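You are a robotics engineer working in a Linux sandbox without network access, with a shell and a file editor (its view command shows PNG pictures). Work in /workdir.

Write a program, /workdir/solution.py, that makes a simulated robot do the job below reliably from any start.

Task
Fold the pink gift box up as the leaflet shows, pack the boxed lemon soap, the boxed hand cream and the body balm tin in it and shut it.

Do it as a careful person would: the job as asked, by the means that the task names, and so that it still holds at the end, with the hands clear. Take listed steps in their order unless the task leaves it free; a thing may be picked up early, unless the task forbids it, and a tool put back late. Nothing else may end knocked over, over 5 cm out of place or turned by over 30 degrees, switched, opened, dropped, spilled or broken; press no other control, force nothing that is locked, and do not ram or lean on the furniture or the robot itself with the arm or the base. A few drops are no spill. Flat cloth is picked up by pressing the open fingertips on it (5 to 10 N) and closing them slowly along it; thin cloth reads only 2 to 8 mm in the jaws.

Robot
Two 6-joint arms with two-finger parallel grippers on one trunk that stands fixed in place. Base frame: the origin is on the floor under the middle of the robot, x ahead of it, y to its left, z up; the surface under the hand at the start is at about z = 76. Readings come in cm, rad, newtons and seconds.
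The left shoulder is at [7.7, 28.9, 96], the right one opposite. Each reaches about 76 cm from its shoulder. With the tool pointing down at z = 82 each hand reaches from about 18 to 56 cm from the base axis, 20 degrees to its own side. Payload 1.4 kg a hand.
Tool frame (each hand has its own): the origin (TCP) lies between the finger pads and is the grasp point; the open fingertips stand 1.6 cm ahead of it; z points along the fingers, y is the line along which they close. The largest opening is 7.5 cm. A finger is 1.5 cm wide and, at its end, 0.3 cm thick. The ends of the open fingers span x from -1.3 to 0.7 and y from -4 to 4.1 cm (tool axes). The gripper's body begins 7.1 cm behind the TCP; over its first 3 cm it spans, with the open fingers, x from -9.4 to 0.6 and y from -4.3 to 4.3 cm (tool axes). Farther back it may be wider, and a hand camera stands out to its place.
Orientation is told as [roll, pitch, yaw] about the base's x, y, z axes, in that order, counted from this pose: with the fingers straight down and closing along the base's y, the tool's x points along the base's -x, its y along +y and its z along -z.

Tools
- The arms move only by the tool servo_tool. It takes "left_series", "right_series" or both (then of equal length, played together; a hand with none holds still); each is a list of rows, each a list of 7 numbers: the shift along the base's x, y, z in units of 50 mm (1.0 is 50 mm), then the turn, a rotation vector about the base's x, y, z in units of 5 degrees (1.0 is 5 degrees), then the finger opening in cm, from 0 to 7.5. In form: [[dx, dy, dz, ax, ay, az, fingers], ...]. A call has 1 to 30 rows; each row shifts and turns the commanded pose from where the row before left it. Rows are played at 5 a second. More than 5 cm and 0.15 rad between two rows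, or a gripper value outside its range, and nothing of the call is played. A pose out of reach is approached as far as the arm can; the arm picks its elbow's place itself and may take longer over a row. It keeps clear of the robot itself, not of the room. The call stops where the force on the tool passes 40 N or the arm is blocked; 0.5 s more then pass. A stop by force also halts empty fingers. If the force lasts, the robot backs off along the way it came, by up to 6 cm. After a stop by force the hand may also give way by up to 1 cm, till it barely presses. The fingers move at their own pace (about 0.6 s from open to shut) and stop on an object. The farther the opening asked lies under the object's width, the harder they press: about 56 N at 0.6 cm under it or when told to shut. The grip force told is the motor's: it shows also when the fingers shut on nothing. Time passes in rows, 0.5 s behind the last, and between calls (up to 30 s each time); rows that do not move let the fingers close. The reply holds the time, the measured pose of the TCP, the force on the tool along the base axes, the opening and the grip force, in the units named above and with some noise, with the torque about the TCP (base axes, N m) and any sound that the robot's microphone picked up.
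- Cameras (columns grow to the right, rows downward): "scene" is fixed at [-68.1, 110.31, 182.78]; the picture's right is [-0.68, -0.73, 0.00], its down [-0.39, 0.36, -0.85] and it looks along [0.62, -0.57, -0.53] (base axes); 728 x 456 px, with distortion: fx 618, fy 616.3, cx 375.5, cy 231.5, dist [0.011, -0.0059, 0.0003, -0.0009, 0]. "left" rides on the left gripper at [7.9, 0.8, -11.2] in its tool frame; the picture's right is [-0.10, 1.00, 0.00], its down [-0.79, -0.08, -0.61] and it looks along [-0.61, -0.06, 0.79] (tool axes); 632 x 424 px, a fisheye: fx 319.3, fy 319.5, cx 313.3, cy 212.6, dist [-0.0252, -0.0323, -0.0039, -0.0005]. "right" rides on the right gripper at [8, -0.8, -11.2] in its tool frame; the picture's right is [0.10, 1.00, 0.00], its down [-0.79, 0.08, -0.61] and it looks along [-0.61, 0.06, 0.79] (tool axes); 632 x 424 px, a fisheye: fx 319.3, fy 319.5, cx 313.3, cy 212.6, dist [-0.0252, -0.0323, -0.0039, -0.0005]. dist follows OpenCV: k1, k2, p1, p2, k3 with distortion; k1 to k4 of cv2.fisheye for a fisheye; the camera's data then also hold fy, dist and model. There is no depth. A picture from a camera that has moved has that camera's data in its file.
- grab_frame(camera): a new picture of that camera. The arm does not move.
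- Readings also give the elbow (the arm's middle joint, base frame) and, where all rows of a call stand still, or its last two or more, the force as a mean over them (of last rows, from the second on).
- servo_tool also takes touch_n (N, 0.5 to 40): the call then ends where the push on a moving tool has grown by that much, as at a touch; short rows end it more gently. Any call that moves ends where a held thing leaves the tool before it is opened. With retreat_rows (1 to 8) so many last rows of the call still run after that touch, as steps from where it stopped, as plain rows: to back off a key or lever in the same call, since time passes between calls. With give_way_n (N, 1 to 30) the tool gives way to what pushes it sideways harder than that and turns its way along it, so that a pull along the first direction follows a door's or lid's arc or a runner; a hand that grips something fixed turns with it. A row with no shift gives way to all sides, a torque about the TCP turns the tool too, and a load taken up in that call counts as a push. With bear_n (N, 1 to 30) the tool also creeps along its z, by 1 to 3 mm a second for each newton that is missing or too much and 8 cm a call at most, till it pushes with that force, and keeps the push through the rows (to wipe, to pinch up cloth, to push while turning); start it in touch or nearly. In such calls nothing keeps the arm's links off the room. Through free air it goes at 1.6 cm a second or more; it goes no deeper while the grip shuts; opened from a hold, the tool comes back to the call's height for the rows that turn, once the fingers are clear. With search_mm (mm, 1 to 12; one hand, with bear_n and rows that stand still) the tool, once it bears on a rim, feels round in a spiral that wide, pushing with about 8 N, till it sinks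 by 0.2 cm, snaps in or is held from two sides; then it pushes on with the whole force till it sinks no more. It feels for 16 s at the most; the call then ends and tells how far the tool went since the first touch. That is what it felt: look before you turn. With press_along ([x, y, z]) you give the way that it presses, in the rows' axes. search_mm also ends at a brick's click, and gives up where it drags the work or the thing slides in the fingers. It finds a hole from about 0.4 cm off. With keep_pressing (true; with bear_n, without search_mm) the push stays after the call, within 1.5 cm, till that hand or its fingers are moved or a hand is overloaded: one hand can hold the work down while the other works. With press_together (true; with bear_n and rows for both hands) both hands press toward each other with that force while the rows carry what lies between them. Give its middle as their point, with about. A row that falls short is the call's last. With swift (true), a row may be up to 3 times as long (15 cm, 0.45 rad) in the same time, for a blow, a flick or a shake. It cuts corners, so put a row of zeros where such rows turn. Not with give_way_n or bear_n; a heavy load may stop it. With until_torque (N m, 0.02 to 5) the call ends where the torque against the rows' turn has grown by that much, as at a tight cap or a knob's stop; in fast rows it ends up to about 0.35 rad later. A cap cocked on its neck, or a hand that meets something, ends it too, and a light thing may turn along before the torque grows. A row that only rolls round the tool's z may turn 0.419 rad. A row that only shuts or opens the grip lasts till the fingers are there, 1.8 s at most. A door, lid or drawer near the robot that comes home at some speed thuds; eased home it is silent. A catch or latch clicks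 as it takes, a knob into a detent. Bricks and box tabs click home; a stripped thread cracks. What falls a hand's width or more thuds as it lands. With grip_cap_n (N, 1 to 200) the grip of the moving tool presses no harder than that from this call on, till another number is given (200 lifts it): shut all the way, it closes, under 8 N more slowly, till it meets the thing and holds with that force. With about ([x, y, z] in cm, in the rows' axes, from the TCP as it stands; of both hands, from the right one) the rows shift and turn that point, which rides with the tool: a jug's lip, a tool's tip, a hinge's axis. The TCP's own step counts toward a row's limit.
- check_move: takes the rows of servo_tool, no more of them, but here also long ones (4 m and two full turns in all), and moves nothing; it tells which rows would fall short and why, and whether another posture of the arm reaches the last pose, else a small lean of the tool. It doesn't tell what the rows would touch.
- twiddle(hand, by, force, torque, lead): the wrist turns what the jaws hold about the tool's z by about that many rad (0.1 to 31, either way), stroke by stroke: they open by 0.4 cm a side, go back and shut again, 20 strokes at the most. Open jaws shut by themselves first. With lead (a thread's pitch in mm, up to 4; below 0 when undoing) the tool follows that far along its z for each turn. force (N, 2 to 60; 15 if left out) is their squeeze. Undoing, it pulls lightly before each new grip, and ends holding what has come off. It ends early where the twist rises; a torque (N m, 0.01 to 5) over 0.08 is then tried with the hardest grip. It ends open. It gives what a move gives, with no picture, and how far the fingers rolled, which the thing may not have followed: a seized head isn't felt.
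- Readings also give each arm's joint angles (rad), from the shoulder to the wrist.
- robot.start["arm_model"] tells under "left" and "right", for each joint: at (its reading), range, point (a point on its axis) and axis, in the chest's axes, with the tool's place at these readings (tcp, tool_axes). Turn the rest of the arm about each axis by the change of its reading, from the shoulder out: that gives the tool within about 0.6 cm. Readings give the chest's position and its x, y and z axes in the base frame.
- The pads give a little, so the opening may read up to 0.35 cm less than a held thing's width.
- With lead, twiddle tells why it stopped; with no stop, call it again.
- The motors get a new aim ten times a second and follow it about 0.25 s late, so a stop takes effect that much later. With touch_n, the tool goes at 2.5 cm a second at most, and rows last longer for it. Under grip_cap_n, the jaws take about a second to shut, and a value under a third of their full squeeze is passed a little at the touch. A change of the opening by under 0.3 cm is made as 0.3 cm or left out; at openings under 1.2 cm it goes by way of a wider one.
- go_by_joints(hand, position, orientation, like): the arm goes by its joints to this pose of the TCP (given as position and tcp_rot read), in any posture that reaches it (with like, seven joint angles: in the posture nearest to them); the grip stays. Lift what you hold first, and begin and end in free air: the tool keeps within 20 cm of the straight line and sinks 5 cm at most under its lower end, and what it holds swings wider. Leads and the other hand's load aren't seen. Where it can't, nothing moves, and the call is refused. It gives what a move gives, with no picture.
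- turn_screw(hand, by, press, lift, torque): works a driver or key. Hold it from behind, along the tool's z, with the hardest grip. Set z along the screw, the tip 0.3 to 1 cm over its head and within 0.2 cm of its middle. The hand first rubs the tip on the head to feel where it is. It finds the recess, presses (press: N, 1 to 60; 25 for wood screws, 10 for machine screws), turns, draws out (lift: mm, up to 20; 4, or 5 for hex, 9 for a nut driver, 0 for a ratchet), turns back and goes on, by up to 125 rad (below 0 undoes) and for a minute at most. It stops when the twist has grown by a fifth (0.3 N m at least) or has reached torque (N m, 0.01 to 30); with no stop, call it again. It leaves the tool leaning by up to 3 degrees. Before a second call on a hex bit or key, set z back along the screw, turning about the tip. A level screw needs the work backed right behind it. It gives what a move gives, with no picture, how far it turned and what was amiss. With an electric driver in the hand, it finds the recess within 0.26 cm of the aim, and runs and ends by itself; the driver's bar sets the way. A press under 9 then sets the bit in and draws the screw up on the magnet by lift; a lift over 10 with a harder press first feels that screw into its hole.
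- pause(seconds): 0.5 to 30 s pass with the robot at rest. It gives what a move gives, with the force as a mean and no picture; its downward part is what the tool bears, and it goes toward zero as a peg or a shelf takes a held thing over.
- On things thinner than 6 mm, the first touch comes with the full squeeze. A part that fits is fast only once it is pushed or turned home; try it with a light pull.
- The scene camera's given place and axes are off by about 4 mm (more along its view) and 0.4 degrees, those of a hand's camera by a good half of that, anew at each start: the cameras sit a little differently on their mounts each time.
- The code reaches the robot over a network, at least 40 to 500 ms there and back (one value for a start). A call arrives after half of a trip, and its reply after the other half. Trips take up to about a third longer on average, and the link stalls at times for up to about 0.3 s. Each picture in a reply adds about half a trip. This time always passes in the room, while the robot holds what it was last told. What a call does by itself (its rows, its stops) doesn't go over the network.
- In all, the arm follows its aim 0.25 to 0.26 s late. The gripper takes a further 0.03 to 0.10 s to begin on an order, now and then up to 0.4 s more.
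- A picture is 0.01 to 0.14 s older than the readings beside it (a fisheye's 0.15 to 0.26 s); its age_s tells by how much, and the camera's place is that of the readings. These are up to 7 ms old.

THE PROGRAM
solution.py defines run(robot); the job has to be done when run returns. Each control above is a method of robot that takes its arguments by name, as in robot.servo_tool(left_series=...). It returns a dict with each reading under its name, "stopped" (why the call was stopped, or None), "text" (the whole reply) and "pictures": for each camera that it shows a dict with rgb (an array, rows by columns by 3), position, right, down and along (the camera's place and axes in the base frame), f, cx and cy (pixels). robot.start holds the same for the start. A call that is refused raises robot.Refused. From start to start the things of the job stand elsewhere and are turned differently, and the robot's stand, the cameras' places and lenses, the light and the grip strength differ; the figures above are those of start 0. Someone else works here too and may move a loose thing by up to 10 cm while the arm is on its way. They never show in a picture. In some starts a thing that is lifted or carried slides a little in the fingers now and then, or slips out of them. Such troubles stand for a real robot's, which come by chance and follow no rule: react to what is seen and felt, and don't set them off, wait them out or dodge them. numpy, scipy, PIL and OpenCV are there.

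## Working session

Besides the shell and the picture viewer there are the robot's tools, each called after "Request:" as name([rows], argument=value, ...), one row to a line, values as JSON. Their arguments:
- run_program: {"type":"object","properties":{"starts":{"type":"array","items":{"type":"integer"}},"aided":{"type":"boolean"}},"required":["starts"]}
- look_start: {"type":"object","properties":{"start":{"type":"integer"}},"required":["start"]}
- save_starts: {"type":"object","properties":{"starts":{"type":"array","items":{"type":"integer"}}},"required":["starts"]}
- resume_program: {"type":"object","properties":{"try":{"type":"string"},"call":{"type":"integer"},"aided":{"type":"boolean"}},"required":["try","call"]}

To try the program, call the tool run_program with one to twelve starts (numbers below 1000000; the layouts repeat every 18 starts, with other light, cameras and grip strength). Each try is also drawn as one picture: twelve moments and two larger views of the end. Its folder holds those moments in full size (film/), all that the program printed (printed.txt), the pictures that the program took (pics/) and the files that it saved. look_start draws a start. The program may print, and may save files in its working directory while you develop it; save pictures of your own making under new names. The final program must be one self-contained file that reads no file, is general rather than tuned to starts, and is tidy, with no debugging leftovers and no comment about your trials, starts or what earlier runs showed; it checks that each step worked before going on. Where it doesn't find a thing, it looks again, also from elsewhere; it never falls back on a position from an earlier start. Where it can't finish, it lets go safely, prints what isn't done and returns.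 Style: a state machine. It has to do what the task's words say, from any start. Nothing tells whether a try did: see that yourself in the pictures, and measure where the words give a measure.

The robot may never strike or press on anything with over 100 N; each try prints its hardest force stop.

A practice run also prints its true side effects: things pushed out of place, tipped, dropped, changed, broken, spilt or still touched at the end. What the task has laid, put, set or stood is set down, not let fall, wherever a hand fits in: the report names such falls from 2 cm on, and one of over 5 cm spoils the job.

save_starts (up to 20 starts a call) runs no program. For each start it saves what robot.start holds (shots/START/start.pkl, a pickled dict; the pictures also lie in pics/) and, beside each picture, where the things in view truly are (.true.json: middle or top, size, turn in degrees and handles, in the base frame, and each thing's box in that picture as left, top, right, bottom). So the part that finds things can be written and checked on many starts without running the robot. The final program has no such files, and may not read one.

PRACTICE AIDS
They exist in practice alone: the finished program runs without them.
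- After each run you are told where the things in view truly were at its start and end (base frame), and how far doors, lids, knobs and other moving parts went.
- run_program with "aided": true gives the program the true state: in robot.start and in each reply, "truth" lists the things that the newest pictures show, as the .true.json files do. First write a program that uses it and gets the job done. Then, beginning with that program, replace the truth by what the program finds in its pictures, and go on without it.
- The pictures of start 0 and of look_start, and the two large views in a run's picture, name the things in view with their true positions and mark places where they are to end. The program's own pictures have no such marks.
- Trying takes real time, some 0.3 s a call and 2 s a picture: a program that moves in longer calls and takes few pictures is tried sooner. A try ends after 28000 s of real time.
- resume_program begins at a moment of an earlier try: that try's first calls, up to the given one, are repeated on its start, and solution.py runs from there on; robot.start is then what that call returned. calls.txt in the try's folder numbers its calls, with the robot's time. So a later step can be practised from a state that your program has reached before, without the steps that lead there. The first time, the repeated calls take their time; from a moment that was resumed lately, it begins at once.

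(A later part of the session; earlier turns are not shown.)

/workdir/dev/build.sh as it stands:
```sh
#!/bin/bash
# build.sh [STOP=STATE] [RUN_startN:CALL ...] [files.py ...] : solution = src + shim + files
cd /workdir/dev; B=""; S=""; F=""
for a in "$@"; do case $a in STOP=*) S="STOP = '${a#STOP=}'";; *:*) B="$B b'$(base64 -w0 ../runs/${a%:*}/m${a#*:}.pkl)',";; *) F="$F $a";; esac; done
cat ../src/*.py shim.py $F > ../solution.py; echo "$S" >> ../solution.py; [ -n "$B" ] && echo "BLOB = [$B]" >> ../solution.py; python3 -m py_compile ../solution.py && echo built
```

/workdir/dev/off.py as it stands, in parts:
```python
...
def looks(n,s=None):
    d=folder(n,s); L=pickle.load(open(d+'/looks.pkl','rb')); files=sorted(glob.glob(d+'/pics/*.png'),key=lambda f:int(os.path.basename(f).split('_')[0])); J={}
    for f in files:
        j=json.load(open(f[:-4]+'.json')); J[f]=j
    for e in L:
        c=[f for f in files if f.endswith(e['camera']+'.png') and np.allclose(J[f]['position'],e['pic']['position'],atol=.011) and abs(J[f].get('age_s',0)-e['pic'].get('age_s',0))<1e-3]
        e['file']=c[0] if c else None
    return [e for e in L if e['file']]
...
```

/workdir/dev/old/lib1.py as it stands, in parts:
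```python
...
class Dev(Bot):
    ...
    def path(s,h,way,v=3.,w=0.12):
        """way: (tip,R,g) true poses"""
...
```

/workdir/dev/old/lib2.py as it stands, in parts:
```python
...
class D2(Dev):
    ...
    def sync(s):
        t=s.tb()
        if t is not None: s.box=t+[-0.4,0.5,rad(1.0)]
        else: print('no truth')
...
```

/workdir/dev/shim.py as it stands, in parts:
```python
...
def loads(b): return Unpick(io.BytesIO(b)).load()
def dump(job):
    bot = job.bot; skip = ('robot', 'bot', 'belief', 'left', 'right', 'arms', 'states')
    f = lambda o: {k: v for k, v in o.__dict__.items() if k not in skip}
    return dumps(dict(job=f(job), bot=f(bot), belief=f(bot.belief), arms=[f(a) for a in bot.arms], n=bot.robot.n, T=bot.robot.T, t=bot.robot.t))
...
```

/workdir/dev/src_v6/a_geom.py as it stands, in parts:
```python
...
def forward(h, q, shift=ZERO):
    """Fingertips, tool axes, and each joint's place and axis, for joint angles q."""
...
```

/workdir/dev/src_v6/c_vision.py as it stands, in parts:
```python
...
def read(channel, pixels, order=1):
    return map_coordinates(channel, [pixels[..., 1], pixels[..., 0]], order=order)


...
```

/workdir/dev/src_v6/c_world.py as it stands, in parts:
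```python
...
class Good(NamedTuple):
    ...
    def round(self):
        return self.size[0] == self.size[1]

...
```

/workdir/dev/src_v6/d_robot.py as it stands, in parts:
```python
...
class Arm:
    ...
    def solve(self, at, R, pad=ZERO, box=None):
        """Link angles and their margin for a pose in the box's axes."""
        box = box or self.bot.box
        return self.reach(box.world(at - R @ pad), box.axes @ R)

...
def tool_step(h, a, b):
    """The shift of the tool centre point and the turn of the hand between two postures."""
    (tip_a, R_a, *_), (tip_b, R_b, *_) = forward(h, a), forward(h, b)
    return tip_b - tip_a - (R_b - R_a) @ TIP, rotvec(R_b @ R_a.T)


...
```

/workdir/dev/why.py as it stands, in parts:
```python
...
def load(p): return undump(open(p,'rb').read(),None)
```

Request:
resume_program(try="098_start1080", call=55, aided=true)

```text
start 1080: the program ran to its end; ended at 118 s after 0 calls; force stops 0; side effects: gb box is still touched; picture: runs/102_start1080/film.png
truly, at the start (base frame, cm): pink gift box middle [43.7, -10.3, 76.1], turned 151.0 degrees; boxed lemon soap middle [68.1, -18.4, 78.3], turned 91.0 degrees; pink gift box inside top [43.7, -10.4, 76.3], turned 151.0 degrees; boxed hand cream middle [68.4, -4.4, 78.3], turned 91.0 degrees; body balm tin middle [68.7, 8.0, 78.2], turned 89.0 degrees; pink gift box back wall middle [38.2, -20.0, 76.1], turned to -0.0 degrees (shut 90.0, open 0.0); pink gift box lid middle [33.0, -29.4, 76.1], turned to -0.0 degrees (shut 90.0, open 0.0); pink gift box right back ear middle [28.1, -14.2, 76.1], turned to 0.0 degrees (shut 90.0, open 0.0); pink gift box right lid wing middle [23.5, -24.4, 76.1], turned to 0.0 degrees (shut 90.0, open 0.0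); pink gift box right front ear middle [39.1, 5.3, 76.1], turned to -0.0 degrees (shut 90.0, open 0.0); pink gift box right side middle [33.5, -4.5, 76.1], turned to 0.0 degrees (shut 90.0, open 0.0); pink gift box left lid wing middle [42.1, -34.9, 76.1], turned to 0.0 degrees (shut 90.0, open 0.0); pink gift box left back ear middle [48.4, -25.7, 76.1], turned to 0.0 degrees (shut 90.0, open 0.0); pink gift box lid flap middle [27.9, -38.3, 76.1], turned to 0.0 degrees (shut 90.0, open 0.0); pink gift box front wall middle [49.3, -0.5, 76.1], turned to -0.0 degrees (shut 90.0, open 0.0); pink gift box wall top middle [50.7, 2.0, 76.1], turned to -0.0 degrees (shut 90.0, open 0.0)
truly, at the end (base frame, cm): pink gift box middle [36.8, -8.3, 76.1], turned 151.0 degrees; boxed lemon soap middle [68.1, -18.4, 78.3], turned 91.0 degrees; pink gift box inside top [36.7, -8.4, 76.3], turned 151.0 degrees; boxed hand cream middle [68.4, -4.4, 78.3], turned 91.0 degrees; body balm tin middle [68.7, 8.0, 78.2], turned 89.0 degrees; pink gift box left side middle [47.0, -14.0, 76.5], turned to 7.6 degrees (shut 90.0, open 0.0); pink gift box left back ear middle [41.5, -23.7, 76.5], turned to 0.2 degrees (shut 90.0, open 0.0); pink gift box left front ear middle [52.5, -4.2, 76.5], turned to -0.0 degrees (shut 90.0, open 0.0); pink gift box back wall middle [31.3, -18.1, 76.1], turned to 0.0 degrees (shut 90.0, open 0.0); pink gift box front wall middle [42.3, 1.5, 76.2], turned to 0.1 degrees (shut 90.0, open 0.0); pink gift box wall top middle [43.7, 4.0, 76.2], turned to -0.0 degrees (shut 90.0, open 0.0); pink gift box left lid wing middle [35.2, -32.9, 76.2], turned to 0.1 degrees (shut 90.0, open 0.0); pink gift box inner wall middle [45.1, 6.5, 76.2], turned to -0.0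 degrees (shut 90.0, open 0.0); gift board middle [68.4, -5.9, 76.5], turned 89.0 degrees; pink gift box lid middle [26.1, -27.4, 76.2], turned to -0.0 degrees (shut 90.0, open 0.0); pink gift box right side middle [26.6, -2.5, 76.2], turned to 0.4 degrees (shut 90.0, open 0.0)
truly, parts that move: pink gift box back wall turns from 90 (shut) to 0 (open) degrees: -0 at the start, -0 to 0.2 on the way, 0 at the end; pink gift box lid turns from 90 (shut) to 0 (open) degrees: -0 at the start, -0.1 to -0 on the way, -0 at the end; pink gift box right back ear turns from 90 (shut) to 0 (open) degrees: 0 at the start, 0 to 0.2 on the way, 0.2 at the end; pink gift box right lid wing turns from 90 (shut) to 0 (open) degrees: 0 at the start, 0 to 0 on the way, -0 at the end; pink gift box right front ear turns from 90 (shut) to 0 (open) degrees: -0 at the start, -0 to 0.2 on the way, 0.2 at the end; pink gift box right side turns from 90 (shut) to 0 (open) degrees: 0 at the start, 0 to 0.4 on the way, 0.4 at the end; pink gift box left lid wing turns from 90 (shut) to 0 (open) degrees: 0 at the start, 0 to 0.1 on the way, 0.1 at the end; pink gift box left back ear turns from 90 (shut) to 0 (open) degrees: 0 at the start, 0 to 0.2 on the way, 0.2 at the end
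time: 117.7
left_position: [23.98, 21.2, 97.46]
left_tcp_rot: [0.037, 0.028, 0.063]
left_contact_force: [-0.6, -0.9, -0.2]
left_moment: [-0.04, 0.0, -0.02]
left_grip_width: 7.45
left_gripper_force: 0.1
left_joint angles: [0.379, -0.087, 0.0, 1.936, 1.333, 1.592, 0.442]
left_elbow: [5.7, 30.1, 122.3]
right_position: [47.2, -15.5, 77.82]
right_tcp_rot: [0.014, -0.031, 1.121]
right_contact_force: [-2.0, -1.6, 2.0]
right_moment: [0.05, 0.06, 0.01]
right_grip_width: 7.51
right_gripper_force: 0.1
right_joint angles: [0.394, 0.937, 0.0, 1.267, 0.923, 1.539, -0.728]
right_elbow: [27.49, -21.1, 111.6]
right joints allow a turn about the tool's z of: [2.793, -1.222]
chest position: [0.01, -0.01, 96.0]
chest axes: [[1.0, 0.0, 0.0], [0.0, 1.0, 0.0], [0.0, 0.0, 1.0]]
   pink gift box [36.8, -8.3, 76.1] 151.0 None
   pink gift box left side [47.0, -14.0, 76.5] None 7.6
```

```bash
cd /workdir; paste <(sed -n 17,48p runs/098_start1080/calls.txt) <(sed -n 17,48p runs/099_start1080/calls.txt) | awk '{print $1,$4,$2-a,$8,$6-b;a=$2;b=$6}' | column -t | tr '\n' ';' | tr -s ' '; echo; cat dev/off.py | head -40
```

```text
"""offline replay of logged looks"""
import glob,os,json
exec(''.join(open(f).read() for f in sorted(glob.glob('/workdir/src/*.py'))+['/workdir/dev/shim.py']))
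Bot.look,Bot.view=_look,_view
Fit.shows=_shows; Job.note_good=_note; find_leaflet=_leaf
def tile(ims,cols,path='/tmp/a.png',scale=1):
    ims=[cv2.resize(i,None,fx=scale,fy=scale,interpolation=cv2.INTER_AREA if scale<1 else cv2.INTER_CUBIC) for i in ims]
    h=max(i.shape[0] for i in ims); w=max(i.shape[1] for i in ims); rows=-(-len(ims)//cols); o=np.zeros((rows*h,cols*w,3),np.uint8)
    for k,i in enumerate(ims): o[k//cols*h:k//cols*h+i.shape[0],k%cols*w:k%cols*w+i.shape[1]]=i
    cv2.imwrite(path,o[...,::-1])
def folder(n,s=None): return sorted(glob.glob(f'/workdir/runs/{n:03d}_start{"*" if s is None else s}'))[0]
def looks(n,s=None):
    d=folder(n,s); L=pickle.load(open(d+'/looks.pkl','rb')); files=sorted(glob.glob(d+'/pics/*.png'),key=lambda f:int(os.path.basename(f).split('_')[0])); J={}
    for f in files:
        j=json.load(open(f[:-4]+'.json')); J[f]=j
    for e in L:
        c=[f for f in files if f.endswith(e['camera']+'.png') and np.allclose(J[f]['position'],e['pic']['position'],atol=.011) and abs(J[f].get('age_s',0)-e['pic'].get('age_s',0))<1e-3]
        e['file']=c[0] if c else None
    return [e for e in L if e['file']]
def revive(e):
    job=undump(e['state'],None); pic=dict(e['pic'],rgb=cv2.imread(e['file'])[...,::-1].copy()); b=copy.deepcopy(job.bot.belief)
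    v=job.bot.view(e['camera'],pic); job.bot.belief=b; v.place(b.state); e['T']=loads(e['state'])['T']; return job,v
def truth_box(T,default=None,fresh=None):
    st=np.zeros(BOX_SIZE) if default is None else default.state.copy()
    for n,t in T.items():
        if 'now' in t and n in BLANK.names: st[crease_index(n)]=rad(t['now'])
    st[:3]=*T['']['centre'][:2],wrap(rad(T['']['yaw']-180)); x0=st[:3].copy()
    P=[(BLANK.names.index(n or 'base'),t['centre']) for n,t in T.items() if n in ('','front wall','wall top','back wall','lid','near side','far side') and (fresh is None or n in fresh or n=='')]
    def f(x):
        st[:3]=x; st[3]=rad(T['']['tilt']); R,t=Box(st).frames()
        return np.concatenate([(R[i]@np.r_[(lambda o:(o.min(0)+o.max(0))/2)(BLANK.panels[BLANK.names[i]][3]),0]+t[i]-c)[:2] for i,c in P]+[[(x[2]-x0[2])*3]])
    f(least_squares(f,x0).x); return Box(st)
def draw(v,belief,text=''):
    v.place(belief.state); im=v.picture['rgb'].copy(); im[v.clear==0]//=2; E=Edges(v,belief.box)
    if len(E.point):
        sh,f=find_edges(v,E.pixel,E.normal,np.full(len(E.point),3.),E.strip,E.lined)
        for p,f,g,l in zip(E.pixel,f,f&(abs(sh)<1.5),E.lined): cv2.circle(im,(int(p[0]*8),int(p[1]*8)),12,(0,255,255*int(l)) if g else (255,255,0) if f else (255,0,0),-1,cv2.LINE_AA,3)
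    cv2.putText(im,text,(5,20),0,.6,(255,255,0),2); return imbash: column: command not found
```

Request:
resume_program(try="098_start1080", call=36, aided=false)

```text
start 1080: the program ran to its end; ended at 86 s after 0 calls; force stops 0; side effects: gb box is still touched; picture: runs/103_start1080/film.png
truly, at the start (base frame, cm): pink gift box middle [43.7, -10.3, 76.1], turned 151.0 degrees; boxed lemon soap middle [68.1, -18.4, 78.3], turned 91.0 degrees; pink gift box inside top [43.7, -10.4, 76.3], turned 151.0 degrees; boxed hand cream middle [68.4, -4.4, 78.3], turned 91.0 degrees; body balm tin middle [68.7, 8.0, 78.2], turned 89.0 degrees; pink gift box back wall middle [38.2, -20.0, 76.1], turned to -0.0 degrees (shut 90.0, open 0.0); pink gift box lid middle [33.0, -29.4, 76.1], turned to -0.0 degrees (shut 90.0, open 0.0); pink gift box right back ear middle [28.1, -14.2, 76.1], turned to 0.0 degrees (shut 90.0, open 0.0); pink gift box right lid wing middle [23.5, -24.4, 76.1], turned to 0.0 degrees (shut 90.0, open 0.0); pink gift box right front ear middle [39.1, 5.3, 76.1], turned to -0.0 degrees (shut 90.0, open 0.0); pink gift box right side middle [33.5, -4.5, 76.1], turned to 0.0 degrees (shut 90.0, open 0.0); pink gift box left lid wing middle [42.1, -34.9, 76.1], turned to 0.0 degrees (shut 90.0, open 0.0); pink gift box left back ear middle [48.4, -25.7, 76.1], turned to 0.0 degrees (shut 90.0, open 0.0); pink gift box lid flap middle [27.9, -38.3, 76.1], turned to 0.0 degrees (shut 90.0, open 0.0); pink gift box front wall middle [49.3, -0.5, 76.1], turned to -0.0 degrees (shut 90.0, open 0.0); pink gift box wall top middle [50.7, 2.0, 76.1], turned to -0.0 degrees (shut 90.0, open 0.0)
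truly, at the end (base frame, cm): pink gift box middle [36.5, -8.3, 76.1], turned 151.0 degrees; boxed lemon soap middle [68.1, -18.4, 78.3], turned 91.0 degrees; pink gift box inside top [36.4, -8.4, 76.3], turned 151.0 degrees; boxed hand cream middle [68.4, -4.4, 78.3], turned 91.0 degrees; body balm tin middle [68.7, 8.0, 78.2], turned 89.0 degrees; pink gift box left side middle [46.5, -13.9, 77.3], turned to 26.5 degrees (shut 90.0, open 0.0); pink gift box left back ear middle [41.0, -23.6, 77.3], turned to 0.2 degrees (shut 90.0, open 0.0); pink gift box back wall middle [31.0, -18.0, 76.1], turned to 0.2 degrees (shut 90.0, open 0.0); pink gift box left front ear middle [52.0, -4.1, 77.3], turned to -0.0 degrees (shut 90.0, open 0.0); pink gift box front wall middle [42.0, 1.5, 76.2], turned to 0.1 degrees (shut 90.0, open 0.0); pink gift box left lid wing middle [34.9, -32.9, 76.2], turned to 0.1 degrees (shut 90.0, open 0.0); pink gift box wall top middle [43.5, 4.0, 76.2], turned to 0.0 degrees (shut 90.0, open 0.0); pink gift box lid middle [25.7, -27.3, 76.2], turned to -0.1 degrees (shut 90.0, open 0.0); pink gift box right side middle [26.3, -2.5, 76.2], turned to 0.3 degrees (shut 90.0, open 0.0); pink gift box inner wall middle [44.9, 6.5, 76.2], turned to 0.0 degrees (shut 90.0, open 0.0); pink gift box right back ear middle [20.8, -12.2, 76.2], turned to 0.2 degrees (shut 90.0, open 0.0)
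truly, parts that move: pink gift box back wall turns from 90 (shut) to 0 (open) degrees: -0 at the start, -0 to 0.2 on the way, 0.2 at the end; pink gift box lid turns from 90 (shut) to 0 (open) degrees: -0 at the start, -0.1 to -0 on the way, -0.1 at the end; pink gift box right back ear turns from 90 (shut) to 0 (open) degrees: 0 at the start, 0 to 0.2 on the way, 0.2 at the end; pink gift box right lid wing turns from 90 (shut) to 0 (open) degrees: 0 at the start, 0 to 0 on the way, -0 at the end; pink gift box right front ear turns from 90 (shut) to 0 (open) degrees: -0 at the start, -0 to -0 on the way, -0 at the end; pink gift box right side turns from 90 (shut) to 0 (open) degrees: 0 at the start, 0 to 0.3 on the way, 0.3 at the end; pink gift box left lid wing turns from 90 (shut) to 0 (open) degrees: 0 at the start, 0 to 0.1 on the way, 0.1 at the end; pink gift box left back ear turns from 90 (shut) to 0 (open) degrees: 0 at the start, 0 to 0.2 on the way, 0.2 at the end
time: 86.0
left_position: [23.98, 21.22, 97.47]
left_tcp_rot: [0.039, 0.028, 0.063]
left_contact_force: [-0.2, -1.1, -0.1]
left_moment: [-0.05, 0.0, -0.01]
left_grip_width: 7.45
left_gripper_force: 0.1
left_joint angles: [0.379, -0.087, 0.0, 1.936, 1.335, 1.593, 0.442]
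left_elbow: [5.7, 30.1, 122.3]
right_position: [43.78, -15.93, 78.52]
right_tcp_rot: [-0.284, 0.019, 1.114]
right_contact_force: [0.6, 0.0, 22.9]
right_moment: [0.5, 0.77, 0.01]
right_grip_width: 6.48
right_gripper_force: 8.6
right_joint angles: [0.518, 0.71, 0.0, 1.703, 0.581, 1.817, -0.614]
right_elbow: [22.69, -20.5, 116.0]
right joints allow a turn about the tool's z of: [2.793, -1.396]
chest position: [-0.02, 0.0, 96.0]
chest axes: [[1.0, 0.0, 0.0003], [0.0, 1.0, -0.0001], [-0.0003, 0.0001, 1.0]]
```

```bash
cd /workdir; paste <(sed -n 28,48p runs/098_start1080/calls.txt) <(sed -n 28,48p runs/099_start1080/calls.txt) | awk '{printf "%s %s %.1f | %s %.1f\n",$1,$4,$2-a,$8,$6-b;a=$2;b=$6}'; cat > solution.py <<'EOF'
def run(robot):
    print('\n'.join(l for l in robot.start['text'].splitlines() if not l.startswith(('left_','chest'))))
EOF
```

```text
28 servo_tool 66.3 | servo_tool 67.6
29 servo_tool 1.3 | servo_tool 1.3
30 servo_tool 1.5 | servo_tool 1.5
31 servo_tool 6.7 | servo_tool 6.7
32 servo_tool 2.1 | servo_tool 2.1
33 pause 1.9 | pause 1.9
34 servo_tool 1.7 | servo_tool 1.7
35 pause 3.0 | pause 3.0
36 servo_tool 1.5 | servo_tool 1.5
37 pause 3.7 | pause 3.7
38 servo_tool 2.6 | servo_tool 2.1
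39 grab_frame 0.2 | grab_frame 0.2
40 servo_tool 3.5 | servo_tool 3.5
41 grab_frame 0.2 | grab_frame 0.2
42 servo_tool 1.8 | servo_tool 1.6
43 servo_tool 1.0 | servo_tool 0.9
44 servo_tool 1.5 | servo_tool 1.3
45 servo_tool 2.7 | servo_tool 2.7
46 servo_tool 1.9 | servo_tool 1.9
47 grab_frame 0.2 | grab_frame 0.2
48 servo_tool 4.7 | servo_tool 3.9
```

Request:
resume_program(try="098_start1080", call=38)

```text
start 1080: the program ran to its end; ended at 92 s after 0 calls; force stops 0; side effects: none; picture: runs/104_start1080/film.png
truly, at the start (base frame, cm): pink gift box middle [43.7, -10.3, 76.1], turned 151.0 degrees; boxed lemon soap middle [68.1, -18.4, 78.3], turned 91.0 degrees; pink gift box inside top [43.7, -10.4, 76.3], turned 151.0 degrees; boxed hand cream middle [68.4, -4.4, 78.3], turned 91.0 degrees; body balm tin middle [68.7, 8.0, 78.2], turned 89.0 degrees; pink gift box back wall middle [38.2, -20.0, 76.1], turned to -0.0 degrees (shut 90.0, open 0.0); pink gift box lid middle [33.0, -29.4, 76.1], turned to -0.0 degrees (shut 90.0, open 0.0); pink gift box right back ear middle [28.1, -14.2, 76.1], turned to 0.0 degrees (shut 90.0, open 0.0); pink gift box right lid wing middle [23.5, -24.4, 76.1], turned to 0.0 degrees (shut 90.0, open 0.0); pink gift box right front ear middle [39.1, 5.3, 76.1], turned to -0.0 degrees (shut 90.0, open 0.0); pink gift box right side middle [33.5, -4.5, 76.1], turned to 0.0 degrees (shut 90.0, open 0.0); pink gift box left lid wing middle [42.1, -34.9, 76.1], turned to 0.0 degrees (shut 90.0, open 0.0); pink gift box left back ear middle [48.4, -25.7, 76.1], turned to 0.0 degrees (shut 90.0, open 0.0); pink gift box lid flap middle [27.9, -38.3, 76.1], turned to 0.0 degrees (shut 90.0,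 open 0.0); pink gift box front wall middle [49.3, -0.5, 76.1], turned to -0.0 degrees (shut 90.0, open 0.0); pink gift box wall top middle [50.7, 2.0, 76.1], turned to -0.0 degrees (shut 90.0, open 0.0)
truly, at the end (base frame, cm): pink gift box middle [36.8, -8.3, 76.1], turned 151.0 degrees; boxed lemon soap middle [68.1, -18.4, 78.3], turned 91.0 degrees; pink gift box inside top [36.7, -8.4, 76.3], turned 151.0 degrees; boxed hand cream middle [68.4, -4.4, 78.3], turned 91.0 degrees; body balm tin middle [68.7, 8.0, 78.2], turned 89.0 degrees; pink gift box left side middle [47.0, -14.0, 76.5], turned to 7.6 degrees (shut 90.0, open 0.0); pink gift box left back ear middle [41.5, -23.7, 76.5], turned to 0.2 degrees (shut 90.0, open 0.0); pink gift box left front ear middle [52.5, -4.2, 76.5], turned to -0.0 degrees (shut 90.0, open 0.0); pink gift box back wall middle [31.3, -18.1, 76.1], turned to -0.0 degrees (shut 90.0, open 0.0); pink gift box front wall middle [42.3, 1.5, 76.2], turned to 0.1 degrees (shut 90.0, open 0.0); pink gift box wall top middle [43.7, 4.0, 76.2], turned to -0.0 degrees (shut 90.0, open 0.0); pink gift box left lid wing middle [35.2, -32.9, 76.2], turned to 0.1 degrees (shut 90.0, open 0.0); pink gift box inner wall middle [45.1, 6.5, 76.2], turned to -0.0 degrees (shut 90.0, open 0.0); pink gift box right side middle [26.6, -2.5, 76.2], turned to 0.4 degrees (shut 90.0, open 0.0); pink gift box lid middle [26.1, -27.4, 76.1], turned to 0.0 degrees (shut 90.0, open 0.0); pink gift box right front ear middle [32.1, 7.3, 76.2], turned to 0.2 degrees (shut 90.0, open 0.0)
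truly, parts that move: pink gift box back wall turns from 90 (shut) to 0 (open) degrees: -0 at the start, -0 to 0.2 on the way, -0 at the end; pink gift box lid turns from 90 (shut) to 0 (open) degrees: -0 at the start, -0.1 to -0 on the way, 0 at the end; pink gift box right back ear turns from 90 (shut) to 0 (open) degrees: 0 at the start, 0 to 0.2 on the way, 0.2 at the end; pink gift box right lid wing turns from 90 (shut) to 0 (open) degrees: 0 at the start, 0 to 0 on the way, 0 at the end; pink gift box right front ear turns from 90 (shut) to 0 (open) degrees: -0 at the start, -0 to 0.2 on the way, 0.2 at the end; pink gift box right side turns from 90 (shut) to 0 (open) degrees: 0 at the start, 0 to 0.4 on the way, 0.4 at the end; pink gift box left lid wing turns from 90 (shut) to 0 (open) degrees: 0 at the start, 0 to 0.1 on the way, 0.1 at the end; pink gift box left back ear turns from 90 (shut) to 0 (open) degrees: 0 at the start, 0 to 0.2 on the way, 0.2 at the end
time: 92.3
right_position: [45.79, -15.18, 87.92]
right_tcp_rot: [-0.262, -0.016, 1.124]
right_contact_force: [-0.5, -0.5, -0.3]
right_moment: [0.03, -0.02, -0.02]
right_grip_width: 7.51
right_gripper_force: 0.1
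right_joint angles: [0.497, 0.613, 0.0, 1.447, 0.913, 1.772, -0.642]
right_elbow: [21.09, -21.8, 117.6]
right joints allow a turn about the tool's z of: [2.793, -1.396]
```

```bash
cd /workdir/dev; export OMP_NUM_THREADS=1; cat > sync.py <<'EOF'
exec(open('off.py').read())
rows=[]
for d in sorted(glob.glob('/workdir/runs/08[2-9]_*')+glob.glob('/workdir/runs/09[0-9]_*')):
    if not os.path.exists(d+'/looks.pkl'): continue
    for e in pickle.load(open(d+'/looks.pkl','rb')):
        s=loads(e['state'])
        for a in s['arms']:
            tip,R,P,A=forward(a['name'],a['joints'])
            J=np.hstack([np.cross(A,tip-P)/100,A])   # joint x 6
            dq=a['order']-a['joints']
            w=np.linalg.solve(J,STIFFNESS*dq)
            sh,sw=tool_step(a['name'],a['joints'],a['order'])
            rows.append((d.split('/')[-1],e['call'],a['name'],w[:3],np.array(a['force']),norm(sh),deg(norm(sw)),sh,np.linalg.cond(J)))
pickle.dump(rows,open('/tmp/sync.pkl','wb'))
r=np.array([norm(x[3]-x[4]) for x in rows]); print(len(r),np.percentile(r,[50,90,99,99.9]))
last=None
for x,v in zip(rows,r):
    if v>6:
        k=(x[0],x[2])
        if k!=last or x[1]-lc>40: print(x[0],x[1],x[2],x[3].round(),x[4].round(),'sh',x[7].round(1),'rot %.1f cond %.0f'%(x[6],x[8]))
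        last=k; lc=x[1]
print(np.percentile([x[5] for x in rows],[50,90,99,99.9,100]),np.percentile([x[6] for x in rows],[50,90,99,99.9,100]))
EOF
python3 sync.py | head -70
```

```text
3736 [  6.93  39.02  59.44 188.54]
082_start54 2 left [-3.  3. -3.] [ 2. -1.  1.] sh [-0.1  0.2 -0.1] rot 0.8 cond 12
082_start54 12 right [-6. -3. -2.] [2. 1. 1.] sh [-0.   0.   0.1] rot 0.7 cond 12
082_start54 14 left [-2.  5. -2.] [ 1. -1.  0.] sh [-0.1  0.4 -0. ] rot 0.4 cond 12
082_start54 14 right [5. 2. 1.] [-1. -0.  1.] sh [ 0.   0.  -0.1] rot 0.6 cond 12
082_start54 55 left [ 4. -3. -1.] [-3.  2. -1.] sh [ 0.1 -0.3 -0.4] rot 0.5 cond 17
082_start54 55 right [-11.   2.  -6.] [ 1. -0.  0.] sh [-0.2  0.2  0. ] rot 1.0 cond 14
082_start54 59 left [ -1.  -0. -21.] [ 1.  1. 20.] sh [-2.9  4.4 -5.4] rot 12.2 cond 16
082_start54 71 right [ 5. -1.  4.] [ 1.  0. -2.] sh [0.3 0.1 0.6] rot 0.8 cond 14
082_start54 73 left [ -0.  -0. -21.] [-1.  1. 21.] sh [-2.8  4.4 -5.4] rot 12.2 cond 16
082_start54 73 right [ 6.  2. -0.] [-2. -1.  0.] sh [ 0.3  0.1 -0.3] rot 0.4 cond 14
082_start54 82 left [  0.  -1. -21.] [-0.  1. 21.] sh [-2.8  4.4 -5.4] rot 12.3 cond 16
082_start54 82 right [-6. -1. -1.] [ 2.  1. -0.] sh [0.  0.1 0.2] rot 0.7 cond 14
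082_start54 86 left [-4.  2. -1.] [ 1. -2.  1.] sh [-0.3  0.2  0.1] rot 0.7 cond 12
082_start54 96 right [12.  7.  6.] [ 2.  1. -1.] sh [0.2 0.2 0.8] rot 0.9 cond 27
082_start54 137 left [ 1. -3.  3.] [-1.  2. -1.] sh [ 0.2 -0.3  0.6] rot 0.7 cond 12
082_start54 137 right [  3.  -0. -21.] [-0.  0. 19.] sh [-4.4 -3.3 -4.6] rot 12.8 cond 14
082_start54 139 left [ 2. -9. -0.] [-0.  1.  0.] sh [-0.1 -0.2 -0.2] rot 0.8 cond 12
082_start54 139 right [  3.  -0. -21.] [-1.  0. 20.] sh [-4.4 -3.3 -4.6] rot 12.8 cond 14
082_start54 152 left [  6. -10.   2.] [-3.  3. -1.] sh [ 0.2  0.  -0.4] rot 0.5 cond 21
082_start54 170 right [  5.   0. -21.] [-0. -0. 18.] sh [-2.8 -1.9 -2.7] rot 8.5 cond 15
082_start54 180 left [ 5. -4.  4.] [-2.  1. -1.] sh [ 0.3 -0.1  0.6] rot 0.9 cond 16
082_start54 180 right [  5.   0. -21.] [ 0. -1. 18.] sh [-2.8 -2.  -2.7] rot 8.7 cond 15
082_start54 182 left [ 19. -15.   5.] [-2.  2.  0.] sh [ 0.2  0.1 -0.4] rot 0.5 cond 30
082_start54 182 right [  5.   0. -21.] [-0.  0. 18.] sh [-2.8 -2.  -2.7] rot 8.7 cond 15
082_start54 201 left [  3.  -2. -21.] [ 1.  0. 19.] sh [-4.2  4.6 -4.2] rot 13.9 cond 12
082_start54 201 right [-4.  2. -2.] [ 1. -0.  1.] sh [ 0.   0.  -0.2] rot 0.7 cond 13
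082_start54 211 left [  3.  -3. -21.] [-0.  1. 18.] sh [-4.2  4.6 -4.2] rot 14.1 cond 12
082_start54 213 right [13.  3.  2.] [-2. -2.  0.] sh [ 0.3 -0.2 -0.3] rot 0.5 cond 14
082_start54 225 left [  4.  -3. -21.] [-1.  1. 20.] sh [-4.2  4.7 -4.2] rot 14.2 cond 12
082_start54 231 right [5. 3. 1.] [-1. -2. -1.] sh [ 0.3  0.2 -0.3] rot 0.4 cond 15
082_start54 234 left [-7.  7. -7.] [ 0. -1. -0.] sh [-0.2 -0.1 -0.7] rot 0.7 cond 18
082_start54 234 right [-9.  0. -4.] [2. 0. 1.] sh [-0.3 -0.   0.1] rot 0.4 cond 14
082_start54 237 left [-14.  13. -13.] [ 2. -0.  1.] sh [-0.5  0.5 -0.5] rot 1.1 cond 12
082_start54 260 right [-6.  0. -3.] [ 1. -1. -1.] sh [-0.2 -0.1  0.1] rot 0.9 cond 14
082_start54 271 left [-5. 10. -1.] [-0.  0. -2.] sh [-0.2 -0.   0.4] rot 0.7 cond 22
082_start54 271 right [-6.  1. -3.] [ 1.  0. -1.] sh [-0.2 -0.1  0. ] rot 0.8 cond 14
082_start54 274 left [-12.  10. -11.] [1. 0. 1.] sh [-0.5  0.3 -0.5] rot 1.1 cond 12
082_start54 278 right [  4.   2. -24.] [-1.  1. 22.] sh [-4.  -3.1 -3.3] rot 11.9 cond 14
082_start54 293 left [-18.  16.  -6.] [ 0. -1. -1.] sh [-0.4  0.3 -0.1] rot 1.1 cond 14
082_start54 293 right [  5.   2. -24.] [-1. -1. 21.] sh [-4.  -3.1 -3.3] rot 12.2 cond 14
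082_start54 295 left [-11.   8.  -6.] [ 2. -2.  1.] sh [-0.3  0.1 -0.3] rot 1.3 cond 13
082_start54 295 right [  5.   2. -23.] [ 0. -2. 20.] sh [-4.  -3.1 -3.3] rot 12.2 cond 14
082_start54 328 left [-28.  27. -10.] [ 2. -2.  0.] sh [-0.2  0.3 -0.1] rot 1.2 cond 17
082_start54 328 right [  5.   2. -24.] [-1. -1. 23.] sh [-4.  -3.1 -3.3] rot 12.1 cond 14
082_start54 338 left [-15.  19.  -5.] [ 2. -4. -0.] sh [-0.2  0.   0.3] rot 0.6 cond 21
082_start54 338 right [ 5. -3.  1.] [-1. -1. -1.] sh [ 0.1 -0.2 -0.2] rot 0.8 cond 13
082_start54 340 left [ 1. -7. -1.] [-2.  4. -1.] sh [-0.5 -0.  -0.8] rot 1.3 cond 22
082_start54 340 right [ 4. -3.  1.] [-0.  1. -1.] sh [ 0.1 -0.2 -0.2] rot 0.7 cond 13
082_start54 350 left [  5. -12.   4.] [-0.  0. -1.] sh [-0.  -0.2  0.2] rot 0.4 cond 17
082_start54 363 right [ 3. -3. -2.] [-1.  2.  1.] sh [ 0.1 -0.2 -0.3] rot 0.4 cond 14
082_start54 365 left [  4. -11. -14.] [-1.  1.  7.] sh [-1.9  2.8 -2.7] rot 8.5 cond 12
082_start54 371 right [ 8. -3.  4.] [-2.  0. -1.] sh [ 0.2 -0.2 -0.1] rot 0.4 cond 13
082_start54 374 left [-5. -2. -3.] [ 0.  0. -1.] sh [-0.4 -0.3 -0.4] rot 0.6 cond 15
082_start54 374 right [ 1. -5. -4.] [0. 0. 1.] sh [ 0.1 -0.2 -0. ] rot 0.8 cond 16
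082_start54 405 left [  3.  -4. -12.] [0. 0. 5.] sh [-1.7  2.5 -1.9] rot 7.1 cond 12
082_start54 432 right [-3. -1.  1.] [ 3. -0. -1.] sh [-0.   0.   0.4] rot 0.5 cond 18
082_start54 435 left [-8.  6. -9.] [0. 0. 0.] sh [-0.2  0.1 -0.5] rot 0.8 cond 12
082_start54 435 right [85. 11.  7.] [1. 1. 0.] sh [ 0.  -0.3 -0.9] rot 1.7 cond 46
082_start54 444 left [ -9.   6. -10.] [-1. -1. -0.] sh [-0.3  0.1 -0.5] rot 0.8 cond 12
082_start54 451 right [ 7. -3.  3.] [ 1. -1. -0.] sh [ 0.3 -0.2  0.4] rot 0.5 cond 14
082_start54 453 left [ -8.   7. -10.] [ 0.  0. -1.] sh [-0.2  0.2 -0.5] rot 0.8 cond 12
082_start54 453 right [10. -0. -1.] [-0. -0.  1.] sh [-0.1 -0.1 -0.6] rot 1.1 cond 14
082_start54 461 left [ -8.   7. -10.] [ 0. -1. -1.] sh [-0.3  0.2 -0.6] rot 0.9 cond 12
082_start54 461 right [9. 9. 2.] [-3. -3. -1.] sh [ 0.2 -0.  -0.2] rot 0.7 cond 19
082_start54 469 left [ -9.   7. -10.] [ 0.  0. -0.] sh [-0.3  0.2 -0.6] rot 0.9 cond 12
082_start54 529 right [-5. -1.  1.] [ 5.  1. -0.] sh [ 0.  -0.   0.6] rot 0.4 cond 20
082_start54 532 left [-12.   8. -12.] [ 1. -0.  0.] sh [-0.4  0.1 -0.6] rot 1.1 cond 12
082_start54 532 right [40.  6.  6.] [1. 0. 1.] sh [-0.1 -0.  -0.7] rot 0.9 cond 38
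082_start54 542 left [-11.   8. -12.] [ 1. -1. -0.] sh [-0.4  0.1 -0.6] rot 1.1 cond 12Traceback (most recent call last):
  File "/workdir/dev/sync.py", line 20, in <module>
    if k!=last or x[1]-lc>40: print(x[0],x[1],x[2],x[3].round(),x[4].round(),'sh',x[7].round(1),'rot %.1f cond %.0f'%(x[6],x[8]))
                              ~~~~~^^^^^^^^^^^^^^^^^^^^^^^^^^^^^^^^^^^^^^^^^^^^^^^^^^^^^^^^^^^^^^^^^^^^^^^^^^^^^^^^^^^^^^^^^^^^^^
BrokenPipeError: [Errno 32] Broken pipe
```

Request:
resume_program(try="098_start1080", call=37)

```text
start 1080: the program ran to its end; ended at 90 s after 0 calls; force stops 0; side effects: gb box is still touched; picture: runs/105_start1080/film.png
truly, at the start (base frame, cm): pink gift box middle [43.7, -10.3, 76.1], turned 151.0 degrees; boxed lemon soap middle [68.1, -18.4, 78.3], turned 91.0 degrees; pink gift box inside top [43.7, -10.4, 76.3], turned 151.0 degrees; boxed hand cream middle [68.4, -4.4, 78.3], turned 91.0 degrees; body balm tin middle [68.7, 8.0, 78.2], turned 89.0 degrees; pink gift box back wall middle [38.2, -20.0, 76.1], turned to -0.0 degrees (shut 90.0, open 0.0); pink gift box lid middle [33.0, -29.4, 76.1], turned to -0.0 degrees (shut 90.0, open 0.0); pink gift box right back ear middle [28.1, -14.2, 76.1], turned to 0.0 degrees (shut 90.0, open 0.0); pink gift box right lid wing middle [23.5, -24.4, 76.1], turned to 0.0 degrees (shut 90.0, open 0.0); pink gift box right front ear middle [39.1, 5.3, 76.1], turned to -0.0 degrees (shut 90.0, open 0.0); pink gift box right side middle [33.5, -4.5, 76.1], turned to 0.0 degrees (shut 90.0, open 0.0); pink gift box left lid wing middle [42.1, -34.9, 76.1], turned to 0.0 degrees (shut 90.0, open 0.0); pink gift box left back ear middle [48.4, -25.7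, 76.1], turned to 0.0 degrees (shut 90.0, open 0.0); pink gift box lid flap middle [27.9, -38.3, 76.1], turned to 0.0 degrees (shut 90.0, open 0.0); pink gift box front wall middle [49.3, -0.5, 76.1], turned to -0.0 degrees (shut 90.0, open 0.0); pink gift box wall top middle [50.7, 2.0, 76.1], turned to -0.0 degrees (shut 90.0, open 0.0)
truly, at the end (base frame, cm): pink gift box middle [37.2, -8.5, 76.1], turned 150.0 degrees; boxed lemon soap middle [68.1, -18.4, 78.3], turned 91.0 degrees; pink gift box inside top [37.1, -8.7, 76.3], turned 150.0 degrees; boxed hand cream middle [68.4, -4.4, 78.3], turned 91.0 degrees; body balm tin middle [68.7, 8.0, 78.2], turned 89.0 degrees; pink gift box left side middle [47.4, -14.4, 76.5], turned to 7.6 degrees (shut 90.0, open 0.0); pink gift box left back ear middle [41.8, -24.0, 76.5], turned to 0.2 degrees (shut 90.0, open 0.0); pink gift box back wall middle [31.6, -18.3, 76.2], turned to 0.0 degrees (shut 90.0, open 0.0); pink gift box left front ear middle [53.0, -4.6, 76.5], turned to -0.0 degrees (shut 90.0, open 0.0); pink gift box front wall middle [42.8, 1.2, 76.1], turned to 0.2 degrees (shut 90.0, open 0.0); pink gift box wall top middle [44.3, 3.7, 76.2], turned to -0.0 degrees (shut 90.0, open 0.0); pink gift box left lid wing middle [35.4, -33.2, 76.2], turned to 0.1 degrees (shut 90.0, open 0.0); pink gift box right side middle [27.1, -2.7, 76.2], turned to 0.4 degrees (shut 90.0, open 0.0); pink gift box lid middle [26.3, -27.5, 76.2], turned to -0.1 degrees (shut 90.0, open 0.0); pink gift box right back ear middle [21.5, -12.4, 76.2], turned to 0.2 degrees (shut 90.0, open 0.0); pink gift box inner wall middle [45.7, 6.2, 76.2], turned to -0.0 degrees (shut 90.0, open 0.0)
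truly, parts that move: pink gift box back wall turns from 90 (shut) to 0 (open) degrees: -0 at the start, -0 to 0.2 on the way, 0 at the end; pink gift box lid turns from 90 (shut) to 0 (open) degrees: -0 at the start, -0.1 to -0 on the way, -0.1 at the end; pink gift box right back ear turns from 90 (shut) to 0 (open) degrees: 0 at the start, 0 to 0.2 on the way, 0.2 at the end; pink gift box right lid wing turns from 90 (shut) to 0 (open) degrees: 0 at the start, 0 to 0 on the way, 0 at the end; pink gift box right front ear turns from 90 (shut) to 0 (open) degrees: -0 at the start, -0 to -0 on the way, -0 at the end; pink gift box right side turns from 90 (shut) to 0 (open) degrees: 0 at the start, 0 to 0.4 on the way, 0.4 at the end; pink gift box left lid wing turns from 90 (shut) to 0 (open) degrees: 0 at the start, 0 to 0.1 on the way, 0.1 at the end; pink gift box left back ear turns from 90 (shut) to 0 (open) degrees: 0 at the start, 0 to 0.2 on the way, 0.2 at the end
time: 89.7
right_position: [42.61, -15.31, 77.69]
right_tcp_rot: [-0.258, 0.019, 1.107]
right_contact_force: [-1.8, 3.4, 19.1]
right_mean force: [-1.33, 1.18, 19.07]
right_moment: [0.05, 0.08, -0.02]
right_grip_width: 0.57
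right_gripper_force: 0.0
right_joint angles: [0.538, 0.717, 0.0, 1.726, 0.572, 1.798, -0.586]
right_elbow: [22.58, -20.07, 115.89]
```

```bash
cd /workdir/dev; export OMP_NUM_THREADS=1; python3 - <<'EOF'
import pickle,numpy as np
rows=pickle.load(open('/tmp/sync.pkl','rb'))
free=[x for x in rows if np.linalg.norm(x[4])<5.5]
sh=np.array([x[5] for x in free]); rot=np.array([x[6] for x in free])
print(len(free),np.percentile(sh,[50,90,99,99.9,100]).round(2),np.percentile(rot,[50,90,99,99.9,100]).round(2))
last=None
for x in free:
    if x[5]>1.4 or x[6]>3:
        print(x[0],x[1],x[2],x[4].round(),'sh',x[7].round(1),'rot %.1f'%x[6])
EOF
```

```text
3241 [0.38 0.8  1.25 1.5  3.6 ] [0.74 1.36 2.12 2.7  7.09]
082_start54 405 left [0. 0. 5.] sh [-1.7  2.5 -1.9] rot 7.1
082_start54 407 left [-0.  1.  5.] sh [-1.7  2.5 -1.9] rot 7.0
082_start56 478 right [ 0. -1.  0.] sh [-0.5  0.  -1.3] rot 2.0
082_start56 520 right [1. 0. 0.] sh [-0.1 -0.  -1.4] rot 1.2
082_start57 444 right [-1. -1. -0.] sh [0.6 0.6 1.1] rot 2.5
082_start57 464 right [ 0.  0. -2.] sh [0.6 0.6 1.1] rot 1.0
083_start70 85 right [-1. -0. -1.] sh [0.8 0.1 1.5] rot 2.6
083_start70 126 right [-0.  0. -1.] sh [0.6 0.1 1.3] rot 1.4
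083_start70 144 right [ 2.  1. -0.] sh [0.6 0.1 1.3] rot 1.5
083_start70 145 right [ 2.  1. -0.] sh [0.6 0.1 1.3] rot 1.5
083_start70 476 right [ 2.  2. -1.] sh [0.3 0.2 1.4] rot 1.3
083_start70 505 right [ 3. -2. -1.] sh [0.5 0.1 1.3] rot 1.7
089_start70 541 right [ 3.  1. -2.] sh [0.2 0.2 1.5] rot 1.7
```

```bash
cd /workdir; cat >> dev/shim.py <<'EOF'
_take = Bot.take
TAKES = []
def take(self, reply):
    before = [(a.order.copy(), a.give.copy()) for a in self.arms]
    r = _take(self, reply)
    TAKES.append(dict(n=self.robot.n, t=reply.get('time'), short=r, stopped=reply['stopped'], pause='mean force' in reply['text'], before=before,
                      arms=[dict(name=a.name, order=a.order.copy(), give=a.give.copy(), joints=a.joints.copy(), force=a.force, moment=np.array(reply.get(a.name + '_moment', ZERO)), width=a.width, q7=reply.get(a.name + '_joint angles')) for a in self.arms]))
    return r
Bot.take = take
_run = run
def run(robot):
    try: _run(robot)
    finally: pickle.dump(TAKES, open('takes.pkl', 'wb'))
EOF
dev/build.sh
```

```text
built
```

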